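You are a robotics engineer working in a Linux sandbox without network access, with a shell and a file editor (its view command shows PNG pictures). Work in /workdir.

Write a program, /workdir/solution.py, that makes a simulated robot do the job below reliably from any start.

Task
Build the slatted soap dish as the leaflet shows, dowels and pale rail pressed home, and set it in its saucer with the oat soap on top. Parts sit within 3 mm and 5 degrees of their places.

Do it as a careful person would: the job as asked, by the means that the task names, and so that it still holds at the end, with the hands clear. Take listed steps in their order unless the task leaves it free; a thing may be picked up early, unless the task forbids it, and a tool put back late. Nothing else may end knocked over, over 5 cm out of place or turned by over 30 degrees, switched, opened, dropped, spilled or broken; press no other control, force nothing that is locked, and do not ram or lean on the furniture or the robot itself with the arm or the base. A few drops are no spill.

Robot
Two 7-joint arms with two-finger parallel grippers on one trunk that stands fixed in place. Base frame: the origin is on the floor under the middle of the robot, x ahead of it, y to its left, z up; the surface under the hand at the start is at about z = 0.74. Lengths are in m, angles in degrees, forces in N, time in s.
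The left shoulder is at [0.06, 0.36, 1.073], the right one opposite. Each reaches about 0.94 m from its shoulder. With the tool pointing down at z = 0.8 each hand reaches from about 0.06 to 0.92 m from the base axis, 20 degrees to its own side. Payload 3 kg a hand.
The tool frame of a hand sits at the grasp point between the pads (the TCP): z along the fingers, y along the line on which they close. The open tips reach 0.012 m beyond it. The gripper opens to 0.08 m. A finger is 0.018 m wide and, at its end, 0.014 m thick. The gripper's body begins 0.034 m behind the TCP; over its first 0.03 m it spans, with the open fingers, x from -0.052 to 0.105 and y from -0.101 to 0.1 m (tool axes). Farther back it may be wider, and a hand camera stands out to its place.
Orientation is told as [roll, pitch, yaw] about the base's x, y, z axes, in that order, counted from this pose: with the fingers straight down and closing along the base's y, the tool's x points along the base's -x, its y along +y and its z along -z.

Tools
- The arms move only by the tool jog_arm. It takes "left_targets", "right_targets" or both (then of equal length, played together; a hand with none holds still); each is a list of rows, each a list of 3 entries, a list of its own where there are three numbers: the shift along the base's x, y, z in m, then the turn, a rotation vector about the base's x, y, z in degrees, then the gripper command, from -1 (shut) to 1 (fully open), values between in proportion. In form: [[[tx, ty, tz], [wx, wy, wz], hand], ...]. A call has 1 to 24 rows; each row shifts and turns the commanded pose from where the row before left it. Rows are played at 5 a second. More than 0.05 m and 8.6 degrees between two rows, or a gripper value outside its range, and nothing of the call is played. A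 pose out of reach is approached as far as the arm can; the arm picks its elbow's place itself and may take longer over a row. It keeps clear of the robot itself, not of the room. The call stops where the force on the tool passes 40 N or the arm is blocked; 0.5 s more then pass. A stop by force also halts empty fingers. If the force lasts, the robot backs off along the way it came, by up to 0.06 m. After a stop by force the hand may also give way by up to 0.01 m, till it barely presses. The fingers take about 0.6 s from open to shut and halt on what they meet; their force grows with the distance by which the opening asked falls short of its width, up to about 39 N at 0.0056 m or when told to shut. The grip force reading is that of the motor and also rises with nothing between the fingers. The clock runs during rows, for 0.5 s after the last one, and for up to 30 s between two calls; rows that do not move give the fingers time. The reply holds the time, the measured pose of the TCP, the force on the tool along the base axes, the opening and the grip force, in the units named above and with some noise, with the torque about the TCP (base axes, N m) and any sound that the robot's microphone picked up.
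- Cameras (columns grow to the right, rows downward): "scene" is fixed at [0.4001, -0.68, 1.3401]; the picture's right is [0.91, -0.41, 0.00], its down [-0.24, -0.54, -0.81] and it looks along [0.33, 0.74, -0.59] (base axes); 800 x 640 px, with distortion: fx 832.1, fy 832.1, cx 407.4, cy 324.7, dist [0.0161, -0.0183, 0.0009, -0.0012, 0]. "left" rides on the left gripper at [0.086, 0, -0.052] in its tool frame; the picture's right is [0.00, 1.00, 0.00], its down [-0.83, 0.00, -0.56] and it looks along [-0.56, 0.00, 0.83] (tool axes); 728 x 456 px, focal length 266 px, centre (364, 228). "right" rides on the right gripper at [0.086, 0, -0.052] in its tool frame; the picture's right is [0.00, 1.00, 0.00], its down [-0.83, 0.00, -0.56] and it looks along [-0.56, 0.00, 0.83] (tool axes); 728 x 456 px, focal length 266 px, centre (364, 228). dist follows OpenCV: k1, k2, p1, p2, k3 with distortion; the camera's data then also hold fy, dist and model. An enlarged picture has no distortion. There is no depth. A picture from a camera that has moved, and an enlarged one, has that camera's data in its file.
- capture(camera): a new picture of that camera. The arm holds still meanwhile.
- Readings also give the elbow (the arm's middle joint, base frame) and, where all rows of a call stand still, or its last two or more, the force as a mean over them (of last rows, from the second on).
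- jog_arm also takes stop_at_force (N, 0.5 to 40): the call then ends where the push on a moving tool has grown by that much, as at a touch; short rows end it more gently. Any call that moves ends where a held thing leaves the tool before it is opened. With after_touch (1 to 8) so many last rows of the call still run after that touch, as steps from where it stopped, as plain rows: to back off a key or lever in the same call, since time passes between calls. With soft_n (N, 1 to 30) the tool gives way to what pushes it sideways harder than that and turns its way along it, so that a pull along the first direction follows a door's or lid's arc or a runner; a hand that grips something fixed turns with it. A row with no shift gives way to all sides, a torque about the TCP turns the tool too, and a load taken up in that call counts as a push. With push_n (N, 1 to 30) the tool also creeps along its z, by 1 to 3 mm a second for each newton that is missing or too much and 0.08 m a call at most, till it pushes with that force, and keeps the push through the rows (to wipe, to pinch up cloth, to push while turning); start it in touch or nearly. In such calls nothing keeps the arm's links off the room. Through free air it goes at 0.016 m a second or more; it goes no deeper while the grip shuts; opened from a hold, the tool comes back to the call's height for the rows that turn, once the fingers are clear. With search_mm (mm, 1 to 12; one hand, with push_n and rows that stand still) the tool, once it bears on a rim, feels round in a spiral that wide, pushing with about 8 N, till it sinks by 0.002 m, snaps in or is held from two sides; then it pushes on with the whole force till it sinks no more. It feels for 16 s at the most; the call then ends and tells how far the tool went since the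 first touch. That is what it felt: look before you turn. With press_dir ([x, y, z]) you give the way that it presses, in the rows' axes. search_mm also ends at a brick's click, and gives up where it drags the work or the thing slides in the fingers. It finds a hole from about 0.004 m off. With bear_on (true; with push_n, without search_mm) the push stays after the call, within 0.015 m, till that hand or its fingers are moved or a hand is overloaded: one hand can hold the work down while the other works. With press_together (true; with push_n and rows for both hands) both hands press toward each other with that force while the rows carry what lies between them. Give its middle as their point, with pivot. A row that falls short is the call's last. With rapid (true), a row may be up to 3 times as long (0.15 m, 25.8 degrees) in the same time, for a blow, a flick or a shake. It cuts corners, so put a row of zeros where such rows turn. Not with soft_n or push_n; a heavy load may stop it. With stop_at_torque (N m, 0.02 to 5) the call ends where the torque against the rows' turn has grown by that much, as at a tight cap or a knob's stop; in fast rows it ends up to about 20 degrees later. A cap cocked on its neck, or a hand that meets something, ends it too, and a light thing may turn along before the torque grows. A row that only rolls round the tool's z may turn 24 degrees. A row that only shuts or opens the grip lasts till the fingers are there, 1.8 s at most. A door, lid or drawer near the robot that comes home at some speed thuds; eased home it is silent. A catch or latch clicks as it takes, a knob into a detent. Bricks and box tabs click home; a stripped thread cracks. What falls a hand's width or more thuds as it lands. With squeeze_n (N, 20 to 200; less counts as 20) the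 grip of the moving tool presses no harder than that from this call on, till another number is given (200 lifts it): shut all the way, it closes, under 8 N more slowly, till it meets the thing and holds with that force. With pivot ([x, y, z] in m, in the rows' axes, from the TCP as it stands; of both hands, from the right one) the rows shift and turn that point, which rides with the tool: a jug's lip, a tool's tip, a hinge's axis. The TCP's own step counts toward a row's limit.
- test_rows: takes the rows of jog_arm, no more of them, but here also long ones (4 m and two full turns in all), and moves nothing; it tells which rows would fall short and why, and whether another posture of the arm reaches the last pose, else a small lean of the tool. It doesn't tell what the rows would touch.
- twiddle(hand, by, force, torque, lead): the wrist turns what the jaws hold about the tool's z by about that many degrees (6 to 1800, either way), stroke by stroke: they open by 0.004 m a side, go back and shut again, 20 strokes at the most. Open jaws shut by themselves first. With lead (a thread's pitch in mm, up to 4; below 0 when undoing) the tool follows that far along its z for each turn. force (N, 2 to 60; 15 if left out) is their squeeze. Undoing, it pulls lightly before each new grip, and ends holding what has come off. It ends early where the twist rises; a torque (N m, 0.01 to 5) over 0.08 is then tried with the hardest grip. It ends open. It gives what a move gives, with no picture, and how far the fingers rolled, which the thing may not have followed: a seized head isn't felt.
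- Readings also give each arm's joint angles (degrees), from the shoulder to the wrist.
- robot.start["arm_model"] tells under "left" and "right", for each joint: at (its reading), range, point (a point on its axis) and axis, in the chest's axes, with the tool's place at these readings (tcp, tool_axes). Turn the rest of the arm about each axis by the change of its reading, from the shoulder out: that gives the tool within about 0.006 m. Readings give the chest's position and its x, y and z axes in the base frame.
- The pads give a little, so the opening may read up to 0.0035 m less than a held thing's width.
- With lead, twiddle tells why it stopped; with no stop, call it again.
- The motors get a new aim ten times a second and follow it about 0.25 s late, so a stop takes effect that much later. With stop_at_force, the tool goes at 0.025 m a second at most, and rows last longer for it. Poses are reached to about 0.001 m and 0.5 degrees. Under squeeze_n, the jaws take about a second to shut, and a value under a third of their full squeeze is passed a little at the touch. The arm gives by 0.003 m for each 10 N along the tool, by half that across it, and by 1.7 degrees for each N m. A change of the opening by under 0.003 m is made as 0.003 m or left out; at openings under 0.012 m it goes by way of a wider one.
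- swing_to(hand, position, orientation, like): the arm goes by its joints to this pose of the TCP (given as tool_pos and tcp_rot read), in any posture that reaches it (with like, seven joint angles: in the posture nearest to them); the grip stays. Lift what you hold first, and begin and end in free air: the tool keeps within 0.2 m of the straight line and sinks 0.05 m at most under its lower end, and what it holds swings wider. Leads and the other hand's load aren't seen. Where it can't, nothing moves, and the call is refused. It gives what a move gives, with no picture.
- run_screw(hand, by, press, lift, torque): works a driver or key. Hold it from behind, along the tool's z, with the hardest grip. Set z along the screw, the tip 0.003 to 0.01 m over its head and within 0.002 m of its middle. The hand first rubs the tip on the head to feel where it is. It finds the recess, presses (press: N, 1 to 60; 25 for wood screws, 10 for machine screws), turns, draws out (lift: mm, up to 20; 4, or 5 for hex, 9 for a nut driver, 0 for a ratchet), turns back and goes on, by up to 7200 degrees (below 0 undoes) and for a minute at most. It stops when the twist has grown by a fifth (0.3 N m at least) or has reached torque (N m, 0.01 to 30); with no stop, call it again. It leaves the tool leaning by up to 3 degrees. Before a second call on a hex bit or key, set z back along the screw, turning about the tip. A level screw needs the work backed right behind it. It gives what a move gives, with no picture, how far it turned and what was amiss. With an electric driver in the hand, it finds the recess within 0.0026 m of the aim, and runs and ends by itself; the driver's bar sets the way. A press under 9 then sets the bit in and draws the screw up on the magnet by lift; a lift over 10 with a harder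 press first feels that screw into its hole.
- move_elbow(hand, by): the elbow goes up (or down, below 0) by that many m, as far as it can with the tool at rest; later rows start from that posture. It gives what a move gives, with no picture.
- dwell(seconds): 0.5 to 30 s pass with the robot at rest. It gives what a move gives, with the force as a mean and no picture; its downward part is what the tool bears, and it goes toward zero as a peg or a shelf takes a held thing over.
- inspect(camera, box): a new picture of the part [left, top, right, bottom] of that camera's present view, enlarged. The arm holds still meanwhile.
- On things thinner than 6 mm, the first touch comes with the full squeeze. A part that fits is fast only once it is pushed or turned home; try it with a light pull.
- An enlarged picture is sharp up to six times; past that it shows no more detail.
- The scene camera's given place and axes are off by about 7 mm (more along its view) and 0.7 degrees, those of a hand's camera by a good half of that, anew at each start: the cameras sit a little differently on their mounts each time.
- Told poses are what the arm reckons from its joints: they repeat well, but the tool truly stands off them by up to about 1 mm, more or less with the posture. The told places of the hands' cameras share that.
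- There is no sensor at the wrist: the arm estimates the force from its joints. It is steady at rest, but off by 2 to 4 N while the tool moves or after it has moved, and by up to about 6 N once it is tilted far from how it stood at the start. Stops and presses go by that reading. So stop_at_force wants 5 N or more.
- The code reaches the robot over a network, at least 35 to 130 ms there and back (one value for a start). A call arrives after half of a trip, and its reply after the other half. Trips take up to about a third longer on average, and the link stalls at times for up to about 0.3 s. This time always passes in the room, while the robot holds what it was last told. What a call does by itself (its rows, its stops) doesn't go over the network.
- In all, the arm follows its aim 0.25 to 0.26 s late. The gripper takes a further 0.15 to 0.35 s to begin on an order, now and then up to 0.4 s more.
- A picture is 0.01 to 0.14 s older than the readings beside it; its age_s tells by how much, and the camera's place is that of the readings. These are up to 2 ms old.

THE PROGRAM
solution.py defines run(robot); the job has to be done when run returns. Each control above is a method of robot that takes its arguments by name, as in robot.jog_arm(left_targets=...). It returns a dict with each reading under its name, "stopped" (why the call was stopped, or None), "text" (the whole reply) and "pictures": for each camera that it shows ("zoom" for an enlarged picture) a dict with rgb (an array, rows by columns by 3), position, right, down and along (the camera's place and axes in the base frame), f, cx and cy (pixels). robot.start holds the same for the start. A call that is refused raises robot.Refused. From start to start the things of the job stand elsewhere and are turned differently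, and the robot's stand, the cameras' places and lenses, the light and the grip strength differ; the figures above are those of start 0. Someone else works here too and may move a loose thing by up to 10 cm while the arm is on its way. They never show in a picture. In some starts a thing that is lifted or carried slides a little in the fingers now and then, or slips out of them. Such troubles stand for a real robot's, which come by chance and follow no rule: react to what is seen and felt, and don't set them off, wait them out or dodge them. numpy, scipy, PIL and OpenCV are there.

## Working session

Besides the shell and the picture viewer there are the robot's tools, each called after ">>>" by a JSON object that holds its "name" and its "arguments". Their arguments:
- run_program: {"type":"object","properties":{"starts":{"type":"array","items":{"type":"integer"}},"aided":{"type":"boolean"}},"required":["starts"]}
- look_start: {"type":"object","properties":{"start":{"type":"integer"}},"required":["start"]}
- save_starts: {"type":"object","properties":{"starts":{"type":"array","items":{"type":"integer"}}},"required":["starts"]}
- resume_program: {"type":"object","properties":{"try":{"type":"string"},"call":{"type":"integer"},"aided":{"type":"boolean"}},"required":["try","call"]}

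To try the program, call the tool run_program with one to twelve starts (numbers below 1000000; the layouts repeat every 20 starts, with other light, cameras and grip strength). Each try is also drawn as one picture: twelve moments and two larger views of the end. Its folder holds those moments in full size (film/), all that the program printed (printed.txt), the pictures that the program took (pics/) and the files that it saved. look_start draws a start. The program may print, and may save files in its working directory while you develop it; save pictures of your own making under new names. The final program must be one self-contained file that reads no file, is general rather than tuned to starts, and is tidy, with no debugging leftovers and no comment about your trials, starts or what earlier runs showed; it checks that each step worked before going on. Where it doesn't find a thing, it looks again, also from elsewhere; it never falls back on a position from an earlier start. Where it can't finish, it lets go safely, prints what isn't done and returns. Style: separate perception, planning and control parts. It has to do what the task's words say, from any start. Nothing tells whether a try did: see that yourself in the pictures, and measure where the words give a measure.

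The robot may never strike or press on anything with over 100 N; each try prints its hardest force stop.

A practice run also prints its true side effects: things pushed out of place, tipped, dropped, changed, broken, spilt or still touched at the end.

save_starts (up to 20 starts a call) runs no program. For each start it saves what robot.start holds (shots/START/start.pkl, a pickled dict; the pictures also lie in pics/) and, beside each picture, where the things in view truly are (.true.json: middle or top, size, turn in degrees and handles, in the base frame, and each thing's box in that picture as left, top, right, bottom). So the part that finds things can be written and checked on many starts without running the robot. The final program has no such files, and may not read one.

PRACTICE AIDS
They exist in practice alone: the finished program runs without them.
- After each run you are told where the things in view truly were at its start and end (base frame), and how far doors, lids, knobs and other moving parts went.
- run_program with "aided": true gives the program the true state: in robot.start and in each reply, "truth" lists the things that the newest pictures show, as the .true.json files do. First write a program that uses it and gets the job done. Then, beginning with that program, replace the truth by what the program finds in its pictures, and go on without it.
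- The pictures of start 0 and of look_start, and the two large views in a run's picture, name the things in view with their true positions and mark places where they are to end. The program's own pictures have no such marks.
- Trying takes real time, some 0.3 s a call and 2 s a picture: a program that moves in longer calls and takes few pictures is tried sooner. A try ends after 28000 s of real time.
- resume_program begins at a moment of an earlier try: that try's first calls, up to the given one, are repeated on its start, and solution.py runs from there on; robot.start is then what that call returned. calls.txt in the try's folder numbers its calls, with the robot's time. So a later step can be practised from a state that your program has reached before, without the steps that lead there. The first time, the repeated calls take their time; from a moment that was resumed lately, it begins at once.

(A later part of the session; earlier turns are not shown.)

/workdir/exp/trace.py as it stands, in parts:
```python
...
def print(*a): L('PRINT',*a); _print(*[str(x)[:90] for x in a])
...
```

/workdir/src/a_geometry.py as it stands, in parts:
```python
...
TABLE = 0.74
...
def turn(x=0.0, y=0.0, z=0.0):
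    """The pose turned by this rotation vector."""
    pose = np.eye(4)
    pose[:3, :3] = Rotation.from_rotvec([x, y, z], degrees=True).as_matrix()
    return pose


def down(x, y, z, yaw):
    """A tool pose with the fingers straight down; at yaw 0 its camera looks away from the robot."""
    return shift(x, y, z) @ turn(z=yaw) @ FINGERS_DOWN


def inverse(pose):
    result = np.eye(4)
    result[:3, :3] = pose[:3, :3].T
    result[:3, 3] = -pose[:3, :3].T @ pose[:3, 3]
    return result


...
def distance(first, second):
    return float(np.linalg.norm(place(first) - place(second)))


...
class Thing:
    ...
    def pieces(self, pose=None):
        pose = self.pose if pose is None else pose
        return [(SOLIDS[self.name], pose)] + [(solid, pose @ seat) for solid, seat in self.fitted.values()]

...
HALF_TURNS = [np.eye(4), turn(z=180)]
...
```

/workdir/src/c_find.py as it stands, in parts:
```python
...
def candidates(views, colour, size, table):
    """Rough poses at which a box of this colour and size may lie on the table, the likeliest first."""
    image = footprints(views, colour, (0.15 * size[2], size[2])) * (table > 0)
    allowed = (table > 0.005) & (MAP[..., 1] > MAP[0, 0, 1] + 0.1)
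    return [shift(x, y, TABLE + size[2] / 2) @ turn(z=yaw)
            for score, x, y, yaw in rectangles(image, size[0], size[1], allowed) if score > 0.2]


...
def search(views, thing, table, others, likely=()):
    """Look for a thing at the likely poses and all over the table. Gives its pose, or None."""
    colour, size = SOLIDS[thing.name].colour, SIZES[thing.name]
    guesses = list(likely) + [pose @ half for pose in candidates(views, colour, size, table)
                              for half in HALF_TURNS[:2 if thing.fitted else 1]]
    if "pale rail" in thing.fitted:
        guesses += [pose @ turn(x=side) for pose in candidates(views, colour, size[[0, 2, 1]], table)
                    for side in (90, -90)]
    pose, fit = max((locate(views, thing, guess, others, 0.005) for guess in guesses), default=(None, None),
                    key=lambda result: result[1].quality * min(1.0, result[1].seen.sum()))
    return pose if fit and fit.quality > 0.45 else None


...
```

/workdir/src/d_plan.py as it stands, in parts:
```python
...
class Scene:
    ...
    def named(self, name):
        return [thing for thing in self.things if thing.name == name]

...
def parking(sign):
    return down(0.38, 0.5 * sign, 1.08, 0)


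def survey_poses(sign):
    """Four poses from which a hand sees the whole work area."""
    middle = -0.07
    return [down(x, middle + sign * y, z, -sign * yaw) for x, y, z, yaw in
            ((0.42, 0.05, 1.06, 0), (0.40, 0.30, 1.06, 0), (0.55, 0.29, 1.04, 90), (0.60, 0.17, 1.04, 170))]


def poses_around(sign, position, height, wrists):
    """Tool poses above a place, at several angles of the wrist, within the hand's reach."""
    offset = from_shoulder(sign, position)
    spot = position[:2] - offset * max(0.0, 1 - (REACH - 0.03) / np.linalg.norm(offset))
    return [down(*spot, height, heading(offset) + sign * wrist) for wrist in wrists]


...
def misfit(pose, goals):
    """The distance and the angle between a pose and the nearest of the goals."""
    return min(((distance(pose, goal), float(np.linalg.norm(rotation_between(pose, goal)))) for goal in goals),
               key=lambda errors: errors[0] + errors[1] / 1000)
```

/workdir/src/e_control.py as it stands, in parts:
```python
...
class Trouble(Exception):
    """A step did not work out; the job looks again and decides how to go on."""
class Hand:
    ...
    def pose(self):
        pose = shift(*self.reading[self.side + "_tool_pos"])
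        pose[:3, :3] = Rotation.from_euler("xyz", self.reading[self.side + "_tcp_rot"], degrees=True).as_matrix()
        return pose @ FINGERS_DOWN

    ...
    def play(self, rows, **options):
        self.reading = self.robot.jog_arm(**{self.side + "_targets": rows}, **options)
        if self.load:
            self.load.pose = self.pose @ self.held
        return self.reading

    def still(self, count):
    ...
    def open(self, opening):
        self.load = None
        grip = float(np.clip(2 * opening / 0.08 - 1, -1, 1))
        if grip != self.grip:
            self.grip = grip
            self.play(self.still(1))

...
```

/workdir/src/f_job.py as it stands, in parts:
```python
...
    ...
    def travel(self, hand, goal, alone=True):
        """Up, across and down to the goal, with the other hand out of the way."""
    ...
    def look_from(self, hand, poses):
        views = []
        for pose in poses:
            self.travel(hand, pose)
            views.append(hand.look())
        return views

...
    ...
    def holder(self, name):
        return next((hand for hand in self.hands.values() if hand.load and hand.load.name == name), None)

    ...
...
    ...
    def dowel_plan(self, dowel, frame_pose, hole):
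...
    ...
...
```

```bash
            self.move(shift(*steer, -depth) @ self.aim, speed=0.02, settle=0, touching=True)
            allowed_for, push = push, self.lift - unloaded
            if "snap" in self.reading["text"] and not snapped:
                snapped, force = True, min(force, push + 6)
        return snapped, self.pose[2, 3] - goal[2, 3]

    def ease(self):
        """Take the push off the tool where it stands."""
        self.move(shift(z=-0.0003) @ self.pose, speed=0.04)

    def press(self, goal, force, mouth=np.inf):
        outcome = self.bear(goal, force, mouth)
        self.ease()
        return outcome

''')
rep(E_,'''class Trouble(Exception):''','''LIGHT_FORCE = 12.0
SAG = 0.00004       # outward yield of the arm for each newton of push


class Trouble(Exception):''')
E
cat > src/f_job.py <<'E'


# ======================================================================================
# The job
# ======================================================================================

CLOSE_UP = [108, 120, 620, 440]
SAFE_HEIGHT = 0.85
PRESS_FORCE = 36.0
MOST_STEPS, MOST_TROUBLES = 50, 6


class Workplace:
    """Looking at the things on the table and handling them."""

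    def __init__(self, robot):
        self.hands = {hand.sign: hand for hand in (Hand(robot, "left"), Hand(robot, "right"))}
        self.scene = None
        self.frame = self.pale = self.soap = self.saucer = self.block = None

    # ---- moving about and looking

    def travel(self, hand, goal, alone=True):
        """Up, across and down to the goal, with the other hand out of the way."""
        other = self.hands[-hand.sign]
        if alone and distance(other.pose, parking(other.sign)) > 0.02:
            self.travel(other, parking(other.sign), alone=False)
        obstacles = self.scene.obstacles(hand.load) if self.scene else np.zeros((0, 3))
        level = plan_route(hand.sign, hand.aim, goal, hand.boxes(), obstacles, SAFE_HEIGHT if self.scene else 1.04)
        if distance(hand.aim, level[0]) > 0.002:
            hand.move(level[0], speed=0.12 if hand.load else 0.2, settle=0)
        if distance(level[-1], goal) > 0.02:
            hand.move(*level[1:], settle=0)
            level = []
        hand.move(*level[1:], goal, settle=2)

    def look_from(self, hand, poses):
        views = []
        for pose in poses:
            self.travel(hand, pose)
            views.append(hand.look())
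        return views

    def look_at(self, poses):
        """A view from the one of these tool poses that best suits an empty hand."""
        obstacles = self.scene.obstacles()
        choice = best((merit(sign, [pose], 0.07, obstacles), (hand, pose))
                      for sign, hand in self.hands.items() if not hand.load for pose in poses)
        if choice is None:
            raise Trouble("no hand can get a good view")
        choice[0].open(0.07)
        return self.look_from(choice[0], [choice[1]])[0]

    def sight(self, thing, view):
        """Measure a resting thing in a view; a trouble if it is not where it was."""
        others = self.scene.pieces(thing)
        pose, fit = locate([view], thing, thing.pose, others)
        if fit.quality < 0.85:
            wider = locate([view], thing, thing.pose, others, 0.01)
            pose, fit = wider if wider[1].quality > fit.quality + 0.1 else (pose, fit)
        if fit.quality < 0.5 or fit.seen.sum() < 0.2:
            raise Trouble(f"the {thing.name} is not where it was")
        thing.pose = pose

    def sight_load(self, hand, view):
        """Measure how the hand's load lies between the fingers. Gives how far it has slid."""
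        held, fit = locate_in_hand(view, hand.load, hand.held, self.scene.pieces(hand.load))
        if fit.quality < 0.4:
            raise Trouble(f"the {hand.load.name} can't be made out in the {hand.side} hand")
        slide = distance(held, hand.held)
        hand.held, hand.load.pose = held, view.tool @ held
        return slide

    def survey(self):
        """Find the parts and what is in the way, and learn how the cameras sit on the hands."""
        views = {sign: self.look_from(hand, survey_poses(sign)) for sign, hand in self.hands.items()}
        every = views[1] + views[-1]
        table = find_table(every)
        things = []
        for name, size in SIZES.items():
            poses = candidates(every, SOLIDS[name].colour, size, table)
            if not poses:
                raise Trouble(f"the {name} is not to be seen")
            things.append(Thing(name, poses[0]))
        for sign, hand in self.hands.items():
            calibrate(views[sign], things, 0.006, 0.4)
            hand.mount = views[sign][0].mount
        for thing in things:
            thing.pose = search(every, thing, table, [])
            if thing.pose is None:
                raise Trouble(f"the {thing.name} is not to be seen")
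        self.frame, self.pale, self.soap, self.saucer, self.block = things
        things += dowels_in_block(every, self.block)
        known = [piece for thing in things for piece in thing.pieces()]
        foot, yaw, lean = find_leaflet(every, known)
        leaflet = leaflet_points(foot - 0.004, yaw, lean, np.arange(-0.5, 0.4, 0.008), np.arange(0, 0.34, 0.008))
        clutter = find_clutter(every, known, table, foot, yaw)
        self.scene = Scene(table, things, np.vstack([leaflet.reshape(-1, 3), clutter]))

    def tune_cameras(self):
        """Refine each camera's seat by turning it above the nearer rail."""
        for sign in (-1, 1):
            hand = self.hands[sign]
            rail = min((self.frame, self.pale), key=lambda rail: np.linalg.norm(from_shoulder(sign, place(rail.pose))))
            views = self.look_from(hand, poses_around(sign, place(rail.pose), 0.885, (-130, -40, 50)))
            if calibrate(views, [rail], 0.0015, 0.1).support[0] < 0.8:
                raise Trouble(f"the {rail.name} is not where it was")
            hand.mount = views[0].mount

    def look_again(self):
        """Find every thing afresh that no hand holds."""
        hand = min(self.hands.values(), key=lambda hand: hand.load is not None)
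        views = self.look_from(hand, survey_poses(hand.sign))
        loads = [hand.load for hand in self.hands.values()]
        self.scene.things = [thing for thing in self.scene.things if thing.name != "dowel" or thing in loads]
        for thing, base, seats in ((self.block, None, []), (self.saucer, None, []), (self.pale, None, []),
                                   (self.frame, self.saucer, DISH_SEATS), (self.soap, self.frame, SOAP_SEATS)):
            if thing in self.scene.things and thing not in loads:
                likely = [laid_down(thing, thing.pose)] + [base.pose @ seat for seat in seats]
                pose = search(views, thing, self.scene.table, [], [pose for pose in likely if pose[2, 3] > TABLE])
                if pose is None:
                    raise Trouble(f"the {thing.name} is not to be seen")
                thing.pose = pose
        self.scene.things += dowels_in_block(views, self.block)

    # ---- handling

    def holder(self, name):
        return next((hand for hand in self.hands.values() if hand.load and hand.load.name == name), None)

    def pick(self, thing, sign, grasp):
        """Look at a thing from just above, then grip it."""
        hand = self.hands[sign]
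        if hand.load:
            self.put_away(hand)
        hand.open(grasp.opening)
        self.travel(hand, thing.pose @ grasp.tool @ shift(z=-0.05))
        self.sight(thing, hand.look())
        tool = thing.pose @ grasp.tool
        hand.move(tool @ shift(z=-0.03), speed=0.1, settle=0)
        hand.move(tool, speed=0.05, stop_at_force=8)
        hand.take(thing, grasp, squeeze=25 if thing is self.soap else 200)
        return hand

    def seat_for(self, hand, target, seats):
        """The seat on the target to which the hand best brings its load; None if it reaches none."""
        obstacles = self.scene.obstacles(hand.load)
        return best((merit(hand.sign, [target.pose @ seat @ inverse(hand.held)], hand.grasp.opening, obstacles), seat)
                    for seat in seats)

    def fetch(self, thing, grasps, target, seats):
        """A hand that holds the thing in such a way that it can bring it to a seat on the target."""
        def plan(pose):
            return plan_carry(pose, grasps, [target.pose @ seat for seat in seats], self.scene.obstacles(thing))

        hand = self.holder(thing.name)
        if hand and self.seat_for(hand, target, seats) is not None:
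            return hand
        if hand:
            self.put_away(hand, plan)
        elif not plan(thing.pose):
            self.move_aside(thing, plan)
        if not plan(thing.pose):
            raise Trouble(f"no hand can bring the {thing.name} to the {target.name}")
        return self.pick(thing, *plan(thing.pose))

    def bring(self, hand, target, seats, height, aside, box=None):
        """Bring the load to this height above one of its seats on the target. Gives the seat's tool pose.

        The hand stops twice beside the seat, where its camera sees both the load and the target.
        """
        def tool(rise=0.0, side=0.0):
            return shift(z=rise) @ target.pose @ seat @ inverse(hand.held) @ shift(y=side)

        seat = self.seat_for(hand, target, seats)
        if seat is None:
            raise Trouble(f"the {hand.side} hand can't bring the {hand.load.name} to the {target.name}")
        obstacles = self.scene.obstacles(hand.load, target)
        side = max((aside, -aside, 0.0), key=lambda side: min(clearance(tool(height, side), hand.boxes(), obstacles),
                                                              0.02 if side else 0.005))
        self.travel(hand, tool(height + 0.03, side))
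        rise = 0.03
        for _ in range(5):
            view = hand.look(box)
            steady = self.sight_load(hand, view) < 0.002
            self.sight(target, view)
            if steady and rise < 0.03:
                break
            rise = 0.005 if steady else 0.03
            hand.move(tool(height + rise, side), speed=0.06, settle=2)
        hand.move(tool(height + 0.003), speed=0.04, settle=1)
        hand.align(tool())
        return tool()

    def let_go(self, hand):
        hand.open(hand.grasp.opening)
        hand.move(hand.aim @ shift(z=-0.045), speed=0.08)

    def set_down(self, hand, tool):
        """Lower the load until it bears on what is under it, and let go."""
        hand.move(shift(z=0.003) @ tool, speed=0.04, stop_at_force=8)
        hand.align(tool)
        _, short = hand.press(tool, 5.0)
        if short > 0.003:
            raise Trouble(f"the {hand.load.name} came to rest on something")
        self.let_go(hand)

    def put_at(self, hand, spot):
        self.travel(hand, shift(z=0.025) @ spot @ inverse(hand.held))
        self.sight_load(hand, hand.look())
        hand.move(shift(z=0.025) @ spot @ inverse(hand.held), speed=0.06, settle=0)
        thing = hand.load
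        self.set_down(hand, spot @ inverse(hand.held))
        thing.pose = spot

    def put_away(self, hand, suits=lambda pose: True):
        """Stand a dowel back in the block, or set another load on a free spot that suits what is to come."""
        thing = hand.load
        if thing.name == "dowel":
            seats = [slot_seat(slot) @ turn(z=yaw) for slot in range(len(BLOCK_SLOTS)) for yaw in range(0, 360, 15)
                     if all(distance(self.block.pose @ slot_seat(slot), dowel.pose) > 0.01
                            for dowel in self.scene.named("dowel") if dowel is not thing)]
            self.set_down(hand, self.bring(hand, self.block, seats, BLOCK[2] - SLOT_FLOOR, 0.0, CLOSE_UP))
            return
        obstacles = self.scene.obstacles(thing)
        for spot in free_spots(self.scene, thing, laid_down(thing, FINGERS_DOWN @ hand.held), (0.5, 0.0)):
            if merit(hand.sign, [spot @ inverse(hand.held)], hand.grasp.opening, obstacles) and suits(spot):
                self.put_at(hand, spot)
                return
        raise Trouble(f"there is no room to put the {thing.name} down")

    def move_aside(self, thing, suits, near=None):
        """Carry a thing to the nearest free spot that suits what is to come."""
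        grasps, obstacles = grasps_for(thing), self.scene.obstacles(thing)
        if not plan_carry(thing.pose, grasps, [thing.pose], obstacles):
            self.drag_clear(thing, grasps)
            if suits(thing.pose):
                return
        for spot in free_spots(self.scene, thing, laid_down(thing, thing.pose), near or place(thing.pose)):
            plan = plan_carry(thing.pose, grasps, [spot], obstacles)
            if plan and suits(spot):
                self.put_at(self.pick(thing, *plan), spot)
                return
        raise Trouble(f"there is no way to move the {thing.name}")

    def drag_clear(self, thing, grasps):
        """Draw a thing, with the fingertips on its top, away from what keeps the hand from gripping it."""
        plan = None if thing.fitted else plan_drag(self.scene, thing, grasps)
        if plan is None:
            raise Trouble(f"there is no way to get at the {thing.name}")
        hand, (start, end) = self.hands[plan[0]], plan[1:]
        if hand.load:
            self.put_away(hand)
        hand.open(DRAG_OPENING)
        self.travel(hand, shift(z=0.05) @ start)
        self.sight(thing, hand.look())
        hand.move(shift(z=0.004) @ start, speed=0.05, stop_at_force=8)
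        hand.bear(start, 7.0)
        hand.move(end @ inverse(start) @ hand.aim, speed=0.03, touching=True)
        hand.ease()
        hand.move(shift(z=0.06) @ end, speed=0.08, settle=2)
        thing.pose = end @ inverse(start) @ thing.pose
        self.sight(thing, hand.look())


class Job(Workplace):
    """The steps of the job. Which one comes next follows from what has been seen and felt so far."""

    def __init__(self, robot):
        super().__init__(robot)
        self.tuned = False
        self.unsnapped = set()      # fitted pieces that have not been heard to snap home
        self.pale_seat = None       # set once the dowels are seen to stand in line
        self.built = False
        self.slack = 0.0015         # how far a laid thing may lie from its place

    def next_step(self):
        if self.scene is None:
            return "find the parts", self.survey
        if not self.tuned:
            return "get ready", self.get_ready
        if len(self.frame.fitted) < len(HOLES):
            return f"fit dowel {len(self.frame.fitted) + 1}", self.fit_dowel
        if self.pale_seat is None:
            return "true the dowels", self.true_dowels
        if "pale rail" not in self.frame.fitted:
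            return "fit the pale rail", self.fit_pale_rail
        if not self.built:
            return "check the pale rail", self.check_pale_rail
        if not self.sits(self.frame, self.saucer, DISH_SEATS):
            return "lay the dish in the saucer", self.lay_dish
        if not self.sits(self.soap, self.frame, SOAP_SEATS):
            return "lay the soap on the dish", self.lay_soap
        return None

    def sits(self, thing, base, seats):
        offset, angle = misfit(thing.pose, [base.pose @ seat for seat in seats])
        return not self.holder(thing.name) and offset < self.slack and angle < 1500 * self.slack

    # ---- building the dish

    def dowel_plan(self, dowel, frame_pose, hole):
        """The (merit, (sign, pose)) for fitting a dowel, with its pose turned to suit the grasp."""
        grasp, obstacles = DOWEL_GRASPS[0], self.scene.obstacles(dowel, self.frame)
        goal = frame_pose @ dowel_seat(hole) @ grasp.tool
        options = []
        for sign, yaw in itertools.product(self.hands, range(0, 360, 15)):
            pose = shift(*place(dowel.pose)) @ turn(z=yaw)
            twist = abs(wrist_angle(sign, pose @ grasp.tool) - wrist_angle(sign, goal))
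            value = merit(sign, [pose @ grasp.tool, goal], grasp.opening, obstacles) if twist < 100 else None
            if value is not None:
                options.append((value - twist / 300, (sign, pose)))
        return max(options, key=lambda option: option[0], default=None)

    def frame_merit(self, pose):
        """How easily the remaining dowels go into the frame at this pose; None if they don't."""
        holes = sorted(set(range(len(HOLES))) - set(self.frame.fitted))
        plans = [self.dowel_plan(dowel, pose, hole) for dowel in self.scene.named("dowel")
                 if not self.holder("dowel") for hole in (holes[0], holes[-1])]
        return min((plan[0] for plan in plans), default=0.0) if all(plans) else None

    def pale_plan(self, pale_pose):
        """A way to fetch the pale rail once the dowels have moved from the block to the frame."""
        obstacles = self.scene.obstacles(self.pale, *self.scene.named("dowel"))
        dowels = [apply(self.frame.pose @ dowel_seat(hole), SOLIDS["dowel"].skin) for hole in range(len(HOLES))]
        return plan_carry(pale_pose, RAIL_GRASPS, [self.frame.pose @ PALE_SEAT @ half for half in HALF_TURNS],
                          np.vstack([obstacles] + dowels))

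    def place_frame(self):
        """Choose the end of the dark rail to begin at, and move the rail if the dowels can't get to it."""
        def choice(pose):
            ways = [pose] if self.frame.fitted else [pose @ half for half in HALF_TURNS]
            return best((self.frame_merit(way), way) for way in ways)

        if choice(self.frame.pose) is None:
            self.move_aside(self.frame, lambda pose: choice(pose) is not None, near=(0.5, 0.0))
        if choice(self.frame.pose) is not None:
            self.frame.pose = choice(self.frame.pose)

    def get_ready(self):
        self.tune_cameras()
        self.place_frame()
        if not self.pale_plan(self.pale.pose):
            self.move_aside(self.pale, self.pale_plan)
        self.tuned = True

    def fetch_dowel(self, hole):
        hand = self.holder("dowel")
        if hand and self.seat_for(hand, self.frame, [dowel_seat(hole)]) is not None:
            return hand
        if hand:
            self.put_away(hand)
        self.place_frame()
        for dowel in sorted(self.scene.named("dowel"), key=lambda dowel: distance(dowel.pose, self.frame.pose)):
            plan = self.dowel_plan(dowel, self.frame.pose, hole)
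            if plan:
                sign, dowel.pose = plan[1]
                return self.pick(dowel, sign, DOWEL_GRASPS[0])
        raise Trouble("no dowel is within reach")

    def fit_dowel(self):
        """Press a dowel into the next hole. One that has slid in the fingers is only started, then gripped anew."""
        hole = len(HOLES) - 1 - len(self.frame.fitted)
        hand = self.fetch_dowel(hole)
        for _ in range(3):
            tool = self.bring(hand, self.frame, [dowel_seat(hole)], HOLE_DEPTH, 0.02, CLOSE_UP)
            firm = misfit(hand.held, [inverse(hand.grasp.tool)]) < (0.004, 0)
            snapped, short = hand.press(tool, PRESS_FORCE if firm else LIGHT_FORCE, mouth=HOLE_DEPTH - 0.0017)
            if short < HOLE_DEPTH - 0.0017:
                break
            hand.held = hand.held @ shift(z=HOLE_DEPTH - short)
        else:
            raise Trouble("the dowel does not go into its hole")
        self.scene.things.remove(hand.load)
        self.frame.fitted[hole] = (SOLIDS["dowel"], dowel_seat(hole))
        self.let_go(hand)
        if not snapped:
            self.unsnapped.add(hole)
            self.press_dowel(hole, (0.0, 0.0))

    def press_dowel(self, hole, lean):
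        """Grip a dowel that stands in the frame, press it home and take this lean out of its top."""
        plan = plan_carry(self.frame.pose, moved_grasps([dowel_seat(hole)], DOWEL_GRASPS), [self.frame.pose],
                          self.scene.obstacles(self.frame))
        if plan is None:
            raise Trouble("the dowel in the frame is out of reach")
        hand = self.pick(self.frame, *plan)
        pose = hand.load.pose
        if hole in self.unsnapped:
            hand.bear(shift(z=-0.004) @ hand.pose, PRESS_FORCE)
            self.unsnapped.discard(hole)
        else:
            hand.bear(hand.pose, 18.0)
        foot = pose @ shift(HOLES[hole])
        righting = turn(*np.degrees([lean[1], -lean[0], 0.0]) / DOWEL_LENGTH)
        hand.move(foot @ righting @ inverse(foot) @ hand.aim, speed=0.01, settle=2, touching=True)
        hand.ease()
        self.let_go(hand)
        self.frame.pose = pose

    def look_at_frame(self):
        """A view of the upright frame from the side."""
        view = self.look_at([self.frame.pose @ down(0, 0, 0.15, yaw) for yaw in (-90, 90)])
        self.sight(self.frame, view)
        return view

    def true_dowels(self):
        """Straighten the dowels until their tops stand in line for the pale rail."""
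        for limit in (0.0008, 0.0009, 0.001, 0.0012):
            leans, fit = dowel_leans(self.look_at_frame(), self.frame, self.scene.pieces(self.frame))
            if fit.support.min() < 0.4:
                raise Trouble("a dowel in the frame can't be made out")
            strays = leans - np.median(leans, axis=0)
            holes = self.unsnapped | set(np.flatnonzero(np.abs(strays).max(axis=1) > limit))
            if not holes:
                self.pale_seat = shift((leans[:, 0].max() + leans[:, 0].min()) / 2) @ PALE_SEAT
                return
            for hole in sorted(holes):
                self.press_dowel(hole, strays[hole])
        raise Trouble("the dowels do not stand in line")

    def fit_pale_rail(self):
        seats = [self.pale_seat @ half for half in HALF_TURNS]
        hand = self.fetch(self.pale, RAIL_GRASPS, self.frame, seats)
        tool = self.bring(hand, self.frame, seats, HOLE_DEPTH, 0.04)
        snapped, short = hand.press(tool, PRESS_FORCE, mouth=0.003)
        if short > 0.003:
            hand.move(shift(z=0.03) @ tool, speed=0.03)
            self.pale_seat = None
            raise Trouble("the pale rail does not go onto the dowels")
        self.scene.things.remove(self.pale)
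        self.frame.fitted["pale rail"] = (SOLIDS["pale rail"], self.pale_seat)
        if not snapped:
            self.unsnapped.add("pale rail")
        self.let_go(hand)

    def check_pale_rail(self):
        """See that the pale rail is down at both ends, and press it once more where it is not."""
        gaps, fit = pale_gaps(self.look_at_frame(), self.frame, self.scene.pieces(self.frame))
        if fit.quality < 0.5:
            raise Trouble("the pale rail can't be made out on the frame")
        if gaps.max() < 0.002 and not self.unsnapped:
            self.built = True
            return
        x = float(np.clip(15 * (gaps[1] - gaps[0]), -0.03, 0.03))
        grasps = moved_grasps([shift(x, 0, gaps.mean())], UPRIGHT_GRASPS)
        plan = plan_carry(self.frame.pose, grasps, [self.frame.pose], self.scene.obstacles(self.frame))
        if plan is None:
            raise Trouble("the pale rail is out of reach")
        hand, pose = self.pick(self.frame, *plan), self.frame.pose
        hand.press(shift(z=-gaps.mean()) @ hand.pose, PRESS_FORCE + 2)
        self.unsnapped.clear()
        self.let_go(hand)
        self.frame.pose = pose

    # ---- laying the dish and the soap in the saucer

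    def hand_over(self, giver):
        """The giver tilts the upright dish, and the other hand takes it by a rail to carry it flat."""
        taker = self.hands[-giver.sign]
        self.travel(giver, meeting_pose(giver.sign))
        self.sight_load(giver, giver.look())
        grasp = taking_grasp(giver.sign, self.frame.pose)
        taker.open(grasp.opening + 0.004)
        away = self.frame.pose @ grasp.tool @ shift(z=-0.12)
        try:
            self.travel(taker, away, alone=False)
            taker.move(away @ shift(z=0.085), speed=0.1, settle=2)
            view = taker.look()
            held, fit = locate_in_hand(view, self.frame, inverse(view.tool) @ self.frame.pose, [])
            if fit.quality < 0.4:
                raise Trouble("the dish can't be made out for the handover")
            self.frame.pose = view.tool @ held
            taker.move(self.frame.pose @ grasp.tool, speed=0.04, stop_at_force=8)
            taker.take(self.frame, grasp)
        except Trouble:
            taker.move(away, speed=0.08)
            raise
        giver.open(giver.grasp.opening)
        giver.move(giver.aim @ shift(z=-0.03), speed=0.06, settle=0)
        giver.move(giver.aim @ shift(z=-0.07))

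    def lift_upright_dish(self):
        """Grip the upright dish, if possible with the hand whose partner has the easier way to the saucer."""
        def plan(pose):
            obstacles = self.scene.obstacles(self.frame)
            options = []
            for sign, grasp in itertools.product(self.hands, UPRIGHT_GRASPS):
                giving = merit(sign, [pose @ grasp.tool], grasp.opening, obstacles)
                second = taking_grasp(sign, meeting_pose(sign) @ inverse(grasp.tool))
                taking = [merit(-sign, [self.saucer.pose @ seat @ second.tool], second.opening, obstacles)
                          for seat in DISH_SEATS]
                if giving is not None:
                    options.append((giving + 2 * max(-2 if value is None else value for value in taking), (sign, grasp)))
            return best(options)

        if not plan(self.frame.pose):
            self.move_aside(self.frame, plan)
        return self.pick(self.frame, *plan(self.frame.pose))

    def lay_dish(self):
        if misfit(self.soap.pose, [self.frame.pose @ seat for seat in SOAP_SEATS])[0] < 0.03:
            self.move_aside(self.soap, lambda pose: True)
        hand = self.holder("dark rail")
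        if hand is None and abs(self.frame.pose[2, 2]) > 0.7:
            hand = self.lift_upright_dish()
        if hand and abs(hand.held[2, 2]) > 0.7:
            self.hand_over(hand)
        hand = self.fetch(self.frame, LEDGE_GRASPS, self.saucer, DISH_SEATS)
        self.set_down(hand, self.bring(hand, self.saucer, DISH_SEATS, 0.012, 0.04))
        self.check_saucer(self.frame, TABLE + SAUCER_FLOOR)

    def lay_soap(self):
        hand = self.fetch(self.soap, SOAP_GRASPS, self.frame, SOAP_SEATS)
        self.set_down(hand, self.bring(hand, self.frame, SOAP_SEATS, 0.01, 0.04))
        self.check_saucer(self.soap, self.frame.pose[2, 3] + DOWEL_RADIUS)

    def check_saucer(self, laid, floor):
        """Measure the saucer and what lies in it from above; each look allows a little more slack."""
        laid.pose = laid_down(laid, laid.pose, floor)
        view = self.look_at([self.saucer.pose @ turn(z=yaw) @ down(-0.03, 0, 0.09, 0) for yaw in (0, 180)])
        for thing in {self.saucer: 0, self.frame: 0, laid: 0}:
            self.sight(thing, view)
        self.slack = min(self.slack + 0.0002, 0.0025)

    # ---- the whole

    def work(self):
        """Take step after step. Gives the title of the step that could not be done, or None."""
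        troubles, must_look = 0, False
        for _ in range(MOST_STEPS):
            title, step = self.next_step() or ("check the result", None)
            try:
                if must_look and self.scene:
                    self.look_again()
                elif step is None:
                    return None
                else:
                    step()
                    troubles = 0
                must_look = False
            except Trouble as trouble:
                print(f"{title}: {trouble}")
                troubles, must_look = troubles + 1, True
                if troubles == MOST_TROUBLES:
                    break
        return title

    def withdraw(self):
        """Put down what is still held and take both hands clear."""
        for hand in self.hands.values():
            for action in (self.put_away, self.put_away, lambda hand: self.travel(hand, parking(hand.sign), False)):
                try:
                    if hand.load or action != self.put_away:
                        action(hand)
                except Trouble as trouble:
                    print(f"withdraw: {trouble}")


def run(robot):
    job = Job(robot)
    undone = job.work()
    job.withdraw()
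    print(f"Not done from this step on: {undone}." if undone else "The dish is built and lies in its saucer with the soap.")
E
python3 - <<'E'
def rep(p,a,b):
    s=open(p).read(); assert a in s,a; open(p,'w').write(s.replace(a,b))
rep('/workdir/src/c_find.py','    return poses(fit.values), fit\n','    return fit\n')
T='/workdir/exp/trace.py'
rep(T,"r[1].support.round(2)))","r.support.round(2)))")
s=open(T).read()
i=s.index("_wrap(globals(),'seating'"); j=s.index('\n',i)
s=s[:i]+"""_wrap(globals(),'dowel_leans',lambda r,*a,**k: L('  leans',(r[0][:,0]*1000).round(1),(r[0][:,1]*1000).round(1),r[1].support.round(1)))
_wrap(globals(),'pale_gaps',lambda r,*a,**k: L('  gaps',(r[0]*1000).round(1),round(r[1].quality,2)))
_wrap(Job,'check_saucer',lambda r,j,*a,**k: L('  laid',np.round(misfit(j.frame.pose,[j.saucer.pose@s for s in DISH_SEATS]),4),np.round(misfit(j.soap.pose,[j.frame.pose@s for s in SOAP_SEATS]),4)))
for _n in ('put_away','move_aside','drag_clear','press_dowel','look_again'): _wrap(Job,_n,lambda r,j,*a,_n=_n,**k: L('  DID',_n,[getattr(x,'name',x) for x in a if not callable(x) and not isinstance(x,Hand)]))"""+s[j:]
s=s.replace('_press=Hand.press','_press=Hand.bear').replace('Hand.press=_pr','Hand.bear=_pr')
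open(T,'w').write(s)
rep('/workdir/res.py',"odd='PRINT' in l","odd='PRINT' in l or 'DID' in l or 'leans' in l or 'laid' in l or 'gaps' in l")
rep('/workdir/res.py',"'snap' not in l)","'snap' not in l and 'left the tool' not in l)")
E
./mk.sh
```

```text
1625 solution.py
```

```bash
cd /workdir && cat > ed.py <<'E'
A,B,C,D,E_,F=['/workdir/src/'+n for n in ('a_geometry.py','b_view.py','c_find.py','d_plan.py','e_control.py','f_job.py')]
def sub(p,a,b,new):
    s=open(p).read(); i=s.index(a); j=s.index(b,i) if b else len(s)
    open(p,'w').write(s[:i]+new+s[j:])
def rep(p,a,b):
    s=open(p).read(); assert s.count(a)==1,(s.count(a),a); open(p,'w').write(s.replace(a,b))
E
python3 - <<'E'
from ed import *
rep(F,"misfit(hand.held, [inverse(hand.grasp.tool)]) < (0.004, 0)","distance(hand.held, inverse(hand.grasp.tool)) < 0.004")
rep(F,'''        plans = [self.dowel_plan(dowel, pose, hole) for dowel in self.scene.named("dowel")
                 if not self.holder("dowel") for hole in (holes[0], holes[-1])]
''','''        plans = [self.dowel_plan(dowel, pose, hole) for dowel in self.scene.named("dowel")
                 for hole in (holes[0], holes[-1])]
''')
rep(F,'''        view = self.look_at([self.saucer.pose @ turn(z=yaw) @ down(-0.03, 0, 0.09, 0) for yaw in (0, 180)])
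        for thing in {self.saucer: 0, self.frame: 0, laid: 0}:
''','''        view = self.look_at([self.saucer.pose @ turn(z=yaw) @ down(0.01, 0, 0.1, 0) for yaw in range(0, 360, 90)])
        for thing in dict.fromkeys([self.saucer, self.frame, laid]):
''')
rep(F,"self.slack = 0.0015 ","self.slack = 0.0013 ")
rep(F,'''                pose = search(views, thing, self.scene.table, [], [pose for pose in likely if pose[2, 3] > TABLE])
''','''                pose = search(views, thing, self.scene.table, self.scene.pieces(thing), likely)
''')
rep(F,'''        hand = min(self.hands.values(), key=lambda hand: hand.load is not None)
        views = self.look_from(hand, survey_poses(hand.sign))
''','''        self.looks += 1
        hand = min(self.hands.values(), key=lambda hand: (hand.load is not None, hand.sign * (-1) ** self.looks))
        views = self.look_from(hand, survey_poses(hand.sign, self.looks))
''')
rep(F,'''        views = {sign: self.look_from(hand, survey_poses(sign)) for sign, hand in self.hands.items()}
''','''        views = {sign: self.look_from(hand, survey_poses(sign, self.looks)) for sign, hand in self.hands.items()}
        self.looks += 1
''')
rep(F,'''        self.scene = None
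        self.frame =''','''        self.scene, self.looks = None, 0
        self.frame =''')
sub(F,'    def withdraw','def run','''    def withdraw(self):
        """Put down what is still held and take both hands clear."""
        for hand in self.hands.values():
            for _ in range(3):
                try:
                    if hand.load:
                        self.put_away(hand)
                    self.travel(hand, parking(hand.sign), alone=False)
                    break
                except Trouble as trouble:
                    print(f"withdraw: {trouble}")


''')
sub(D,'def survey_poses','def poses_around','''def survey_poses(sign, number):
    """Four poses from which a hand sees the whole work area; they vary from one survey to the next."""
    middle = (-0.07, -0.02, -0.12)[number % 3]
    return [down(x, middle + sign * y, z, -sign * yaw) for x, y, z, yaw in
            ((0.42, 0.05, 1.06, 0), (0.40, 0.30, 1.06, 0), (0.55, 0.29, 1.04, 90), (0.60, 0.17, 1.04, 170))]


''')
rep(C,'''    guesses = list(likely) + [pose @ half for pose in candidates(views, colour, size, table)
                              for half in HALF_TURNS[:2 if thing.fitted else 1]]
''','''    guesses = list(likely) + [pose @ half for pose in candidates(views, colour, size, table) for half in HALF_TURNS
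                              if thing.fitted or (pose @ half)[:3, 0] @ thing.pose[:3, 0] >= 0]
''')
rep(E_,'''        self.reading = self.robot.jog_arm(**{self.side + "_targets": rows}, **options)
''','''        try:
            self.reading = self.robot.jog_arm(**{self.side + "_targets": rows}, **options)
        except self.robot.Refused as refusal:
            raise Trouble(f"a move of the {self.side} hand was refused: {refusal}") from refusal
''')
E
./mk.sh
```

```text
1632 solution.py
```

>>> {"name": "run_program", "arguments": {"starts": [1,2,3,5], "aided": true}}

```text
start 1: the program ran to its end; ended at 670 s after 380 calls; force stops 0; side effects: none; picture: runs/018_start1/film.png
truly, at the start (base frame, m): drip saucer middle [0.68, -0.033, 0.746], turned -170.0 degrees; dark rail middle [0.511, -0.206, 0.747], turned 69.0 degrees; oat soap middle [0.702, -0.198, 0.753], turned 144.0 degrees; slat dowel middle [0.479, 0.008, 0.783], turned 80.0 degrees; slat dowel middle [0.472, -0.032, 0.783], turned 80.0 degrees; slat dowel middle [0.518, 0.0, 0.783], turned 80.0 degrees; slat dowel middle [0.511, -0.039, 0.783], turned 80.0 degrees; slat dowel middle [0.558, -0.007, 0.783], turned 80.0 degrees; slat dowel middle [0.55, -0.046, 0.783], turned 80.0 degrees; pale rail middle [0.63, -0.321, 0.747], turned 140.0 degrees; leaflet middle [0.881, -0.014, 0.873], turned -92.0 degrees; rose lip balm middle [0.555, -0.432, 0.776], turned -125.0 degrees; honey lip balm middle [0.605, -0.432, 0.776], turned -25.0 degrees; honey lip balm middle [0.655, -0.432, 0.776], turned -100.0 degrees; dowel block middle [0.515, -0.019, 0.752], turned -100.0 degrees; mint lip balm middle [0.555, -0.478, 0.776], turned -75.0 degrees
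truly, at the end (base frame, m): drip saucer middle [0.68, -0.033, 0.746], turned -170.0 degrees; dark rail middle [0.674, 0.005, 0.758], turned 10.0 degrees; oat soap middle [0.702, -0.198, 0.753], turned 144.0 degrees; slat dowel middle [0.632, -0.039, 0.757], turned 10.0 degrees; slat dowel middle [0.69, -0.029, 0.757], turned 10.0 degrees; slat dowel middle [0.651, -0.036, 0.757], turned 10.0 degrees; slat dowel middle [0.709, -0.025, 0.757], turned 10.0 degrees; slat dowel middle [0.671, -0.032, 0.757], turned 10.0 degrees; slat dowel middle [0.728, -0.022, 0.757], turned 10.0 degrees; pale rail middle [0.687, -0.067, 0.758], turned 10.0 degrees; mint lip balm middle [0.555, -0.478, 0.776], turned -75.0 degrees; rose lip balm middle [0.555, -0.432, 0.776], turned -125.0 degrees; mint lip balm middle [0.605, -0.478, 0.776], turned -150.0 degrees; honey lip balm middle [0.605, -0.432, 0.776], turned -25.0 degrees; pouring block middle [0.605, -0.455, 0.75], turned -90.0 degrees; rose lip balm middle [0.655, -0.478, 0.776], turned -50.0 degrees
lay the dish in the saucer: the left hand stopped short: out of reach
lay the soap on the dish: the left hand stopped short: out of reach
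lay the dish in the saucer: the dark rail is not where it was
lay the dish in the saucer: the dark rail is not where it was
lay the dish in the saucer: the dark rail is not where it was
lay the dish in the saucer: the dark rail is not where it was
Not done from this step on: lay the dish in the saucer.

start 2: the program ran to its end; ended at 465 s after 189 calls; force stops 0; side effects: none; picture: runs/018_start2/film.png
truly, at the start (base frame, m): drip saucer middle [0.638, -0.077, 0.746], turned -85.0 degrees; dark rail middle [0.455, -0.052, 0.747], turned -107.0 degrees; oat soap middle [0.51, -0.198, 0.753], turned -67.0 degrees; slat dowel middle [0.581, 0.155, 0.783], turned 80.0 degrees; slat dowel middle [0.574, 0.115, 0.783], turned 80.0 degrees; slat dowel middle [0.621, 0.148, 0.783], turned 80.0 degrees; slat dowel middle [0.614, 0.108, 0.783], turned 80.0 degrees; slat dowel middle [0.66, 0.14, 0.783], turned 80.0 degrees; slat dowel middle [0.653, 0.101, 0.783], turned 80.0 degrees; pale rail middle [0.614, -0.362, 0.747], turned 10.0 degrees; rose lip balm middle [0.555, -0.432, 0.776], turned -125.0 degrees; dowel block middle [0.617, 0.128, 0.752], turned -100.0 degrees; honey lip balm middle [0.605, -0.432, 0.776], turned -25.0 degrees; mint lip balm middle [0.555, -0.478, 0.776], turned -75.0 degrees; honey lip balm middle [0.655, -0.432, 0.776], turned -100.0 degrees; mint lip balm middle [0.605, -0.478, 0.776], turned -150.0 degrees
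truly, at the end (base frame, m): drip saucer middle [0.638, -0.077, 0.746], turned -85.0 degrees; dark rail middle [0.455, -0.052, 0.747], turned -107.0 degrees; oat soap middle [0.51, -0.198, 0.753], turned -67.0 degrees; slat dowel middle [0.581, 0.155, 0.783], turned 80.0 degrees; slat dowel middle [0.574, 0.115, 0.783], turned 80.0 degrees; slat dowel middle [0.621, 0.148, 0.783], turned 80.0 degrees; slat dowel middle [0.614, 0.108, 0.783], turned 80.0 degrees; slat dowel middle [0.66, 0.14, 0.783], turned 80.0 degrees; slat dowel middle [0.653, 0.101, 0.783], turned 80.0 degrees; pale rail middle [0.614, -0.362, 0.747], turned 10.0 degrees; mint lip balm middle [0.555, -0.478, 0.776], turned -75.0 degrees; rose lip balm middle [0.555, -0.432, 0.776], turned -125.0 degrees; mint lip balm middle [0.605, -0.478, 0.776], turned -150.0 degrees; honey lip balm middle [0.605, -0.432, 0.776], turned -25.0 degrees; pouring block middle [0.605, -0.455, 0.75], turned -90.0 degrees; rose lip balm middle [0.655, -0.478, 0.776], turned -50.0 degrees
get ready: there is no way to get at the pale rail
get ready: there is no way to get at the pale rail
get ready: there is no way to get at the pale rail
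get ready: there is no way to get at the pale rail
get ready: there is no way to get at the pale rail
get ready: there is no way to get at the pale rail
Not done from this step on: get ready.

start 3: the program ran to its end; ended at 658 s after 392 calls; force stops 0; side effects: none; picture: runs/018_start3/film.png
truly, at the start (base frame, m): drip saucer middle [0.676, -0.01, 0.746], turned -92.0 degrees; dark rail middle [0.541, 0.035, 0.747], turned -131.0 degrees; oat soap middle [0.691, -0.275, 0.753], turned -103.0 degrees; slat dowel middle [0.569, 0.242, 0.783], turned 68.0 degrees; slat dowel middle [0.554, 0.205, 0.783], turned 68.0 degrees; slat dowel middle [0.606, 0.227, 0.783], turned 68.0 degrees; slat dowel middle [0.591, 0.19, 0.783], turned 68.0 degrees; slat dowel middle [0.644, 0.212, 0.783], turned 68.0 degrees; slat dowel middle [0.628, 0.175, 0.783], turned 68.0 degrees; pale rail middle [0.558, -0.216, 0.747], turned -14.0 degrees; dowel block middle [0.599, 0.208, 0.752], turned -112.0 degrees; honey lip balm middle [0.605, -0.382, 0.776], turned -25.0 degrees; honey lip balm middle [0.655, -0.382, 0.776], turned -100.0 degrees; rose lip balm middle [0.555, -0.382, 0.776], turned -125.0 degrees; mint lip balm middle [0.605, -0.428, 0.776], turned -150.0 degrees; rose lip balm middle [0.655, -0.428, 0.776], turned -50.0 degrees
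truly, at the end (base frame, m): drip saucer middle [0.676, -0.01, 0.746], turned -92.0 degrees; dark rail middle [0.713, -0.011, 0.758], turned 88.0 degrees; oat soap middle [0.691, -0.275, 0.753], turned -103.0 degrees; slat dowel middle [0.675, -0.058, 0.758], turned -93.0 degrees; slat dowel middle [0.677, 0.0, 0.758], turned -92.0 degrees; slat dowel middle [0.676, -0.019, 0.757], turned -92.0 degrees; slat dowel middle [0.679, 0.039, 0.757], turned -92.0 degrees; slat dowel middle [0.675, -0.039, 0.758], turned -92.0 degrees; slat dowel middle [0.678, 0.02, 0.757], turned -92.0 degrees; pale rail middle [0.64, -0.008, 0.758], turned -92.0 degrees; mint lip balm middle [0.555, -0.428, 0.776], turned -75.0 degrees; rose lip balm middle [0.555, -0.382, 0.776], turned -125.0 degrees; mint lip balm middle [0.605, -0.428, 0.776], turned -150.0 degrees; honey lip balm middle [0.605, -0.382, 0.776], turned -25.0 degrees; pouring block middle [0.605, -0.405, 0.75], turned -90.0 degrees; display stand middle [0.625, -0.59, 0.766], turned -90.0 degrees
lay the soap on the dish: there is no way to get at the soap
lay the soap on the dish: there is no way to get at the soap
lay the soap on the dish: there is no way to get at the soap
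lay the soap on the dish: there is no way to get at the soap
lay the soap on the dish: there is no way to get at the soap
lay the soap on the dish: there is no way to get at the soap
Not done from this step on: lay the soap on the dish.

start 5: the program ran to its end; ended at 1249 s after 876 calls; force stops 0; side effects: none; picture: runs/018_start5/film.png
truly, at the start (base frame, m): drip saucer middle [0.587, -0.055, 0.746], turned 39.0 degrees; dark rail middle [0.411, 0.005, 0.747], turned -22.0 degrees; oat soap middle [0.601, -0.26, 0.753], turned -122.0 degrees; slat dowel middle [0.397, 0.122, 0.783], turned 91.0 degrees; slat dowel middle [0.398, 0.082, 0.783], turned 91.0 degrees; slat dowel middle [0.437, 0.123, 0.783], turned 91.0 degrees; slat dowel middle [0.438, 0.083, 0.783], turned 91.0 degrees; slat dowel middle [0.477, 0.123, 0.783], turned 91.0 degrees; slat dowel middle [0.478, 0.083, 0.783], turned 91.0 degrees; pale rail middle [0.408, -0.17, 0.747], turned 40.0 degrees; leaflet middle [0.843, 0.045, 0.873], turned -86.0 degrees; rose lip balm middle [0.505, -0.382, 0.776], turned -125.0 degrees; honey lip balm middle [0.555, -0.382, 0.776], turned -25.0 degrees; honey lip balm middle [0.605, -0.382, 0.776], turned -100.0 degrees; mint lip balm middle [0.505, -0.428, 0.776], turned -75.0 degrees; dowel block middle [0.438, 0.103, 0.752], turned -89.0 degrees
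truly, at the end (base frame, m): drip saucer middle [0.587, -0.055, 0.746], turned 39.0 degrees; dark rail middle [0.611, -0.083, 0.758], turned 39.0 degrees; oat soap middle [0.589, -0.054, 0.775], turned -141.0 degrees; slat dowel middle [0.596, -0.049, 0.757], turned -139.0 degrees; slat dowel middle [0.55, -0.085, 0.757], turned -141.0 degrees; slat dowel middle [0.611, -0.037, 0.757], turned -139.0 degrees; slat dowel middle [0.565, -0.073, 0.757], turned -141.0 degrees; slat dowel middle [0.626, -0.024, 0.757], turned -140.0 degrees; slat dowel middle [0.581, -0.061, 0.757], turned -141.0 degrees; pale rail middle [0.565, -0.026, 0.758], turned -141.0 degrees; mint lip balm middle [0.505, -0.428, 0.776], turned -75.0 degrees; rose lip balm middle [0.505, -0.382, 0.776], turned -125.0 degrees; mint lip balm middle [0.555, -0.428, 0.776], turned -150.0 degrees; honey lip balm middle [0.555, -0.382, 0.776], turned -25.0 degrees; pouring block middle [0.555, -0.405, 0.75], turned -90.0 degrees; rose lip balm middle [0.605, -0.428, 0.776], turned -50.0 degrees
lay the soap on the dish: the soap is not where it was
The dish is built and lies in its saucer with the soap.
```

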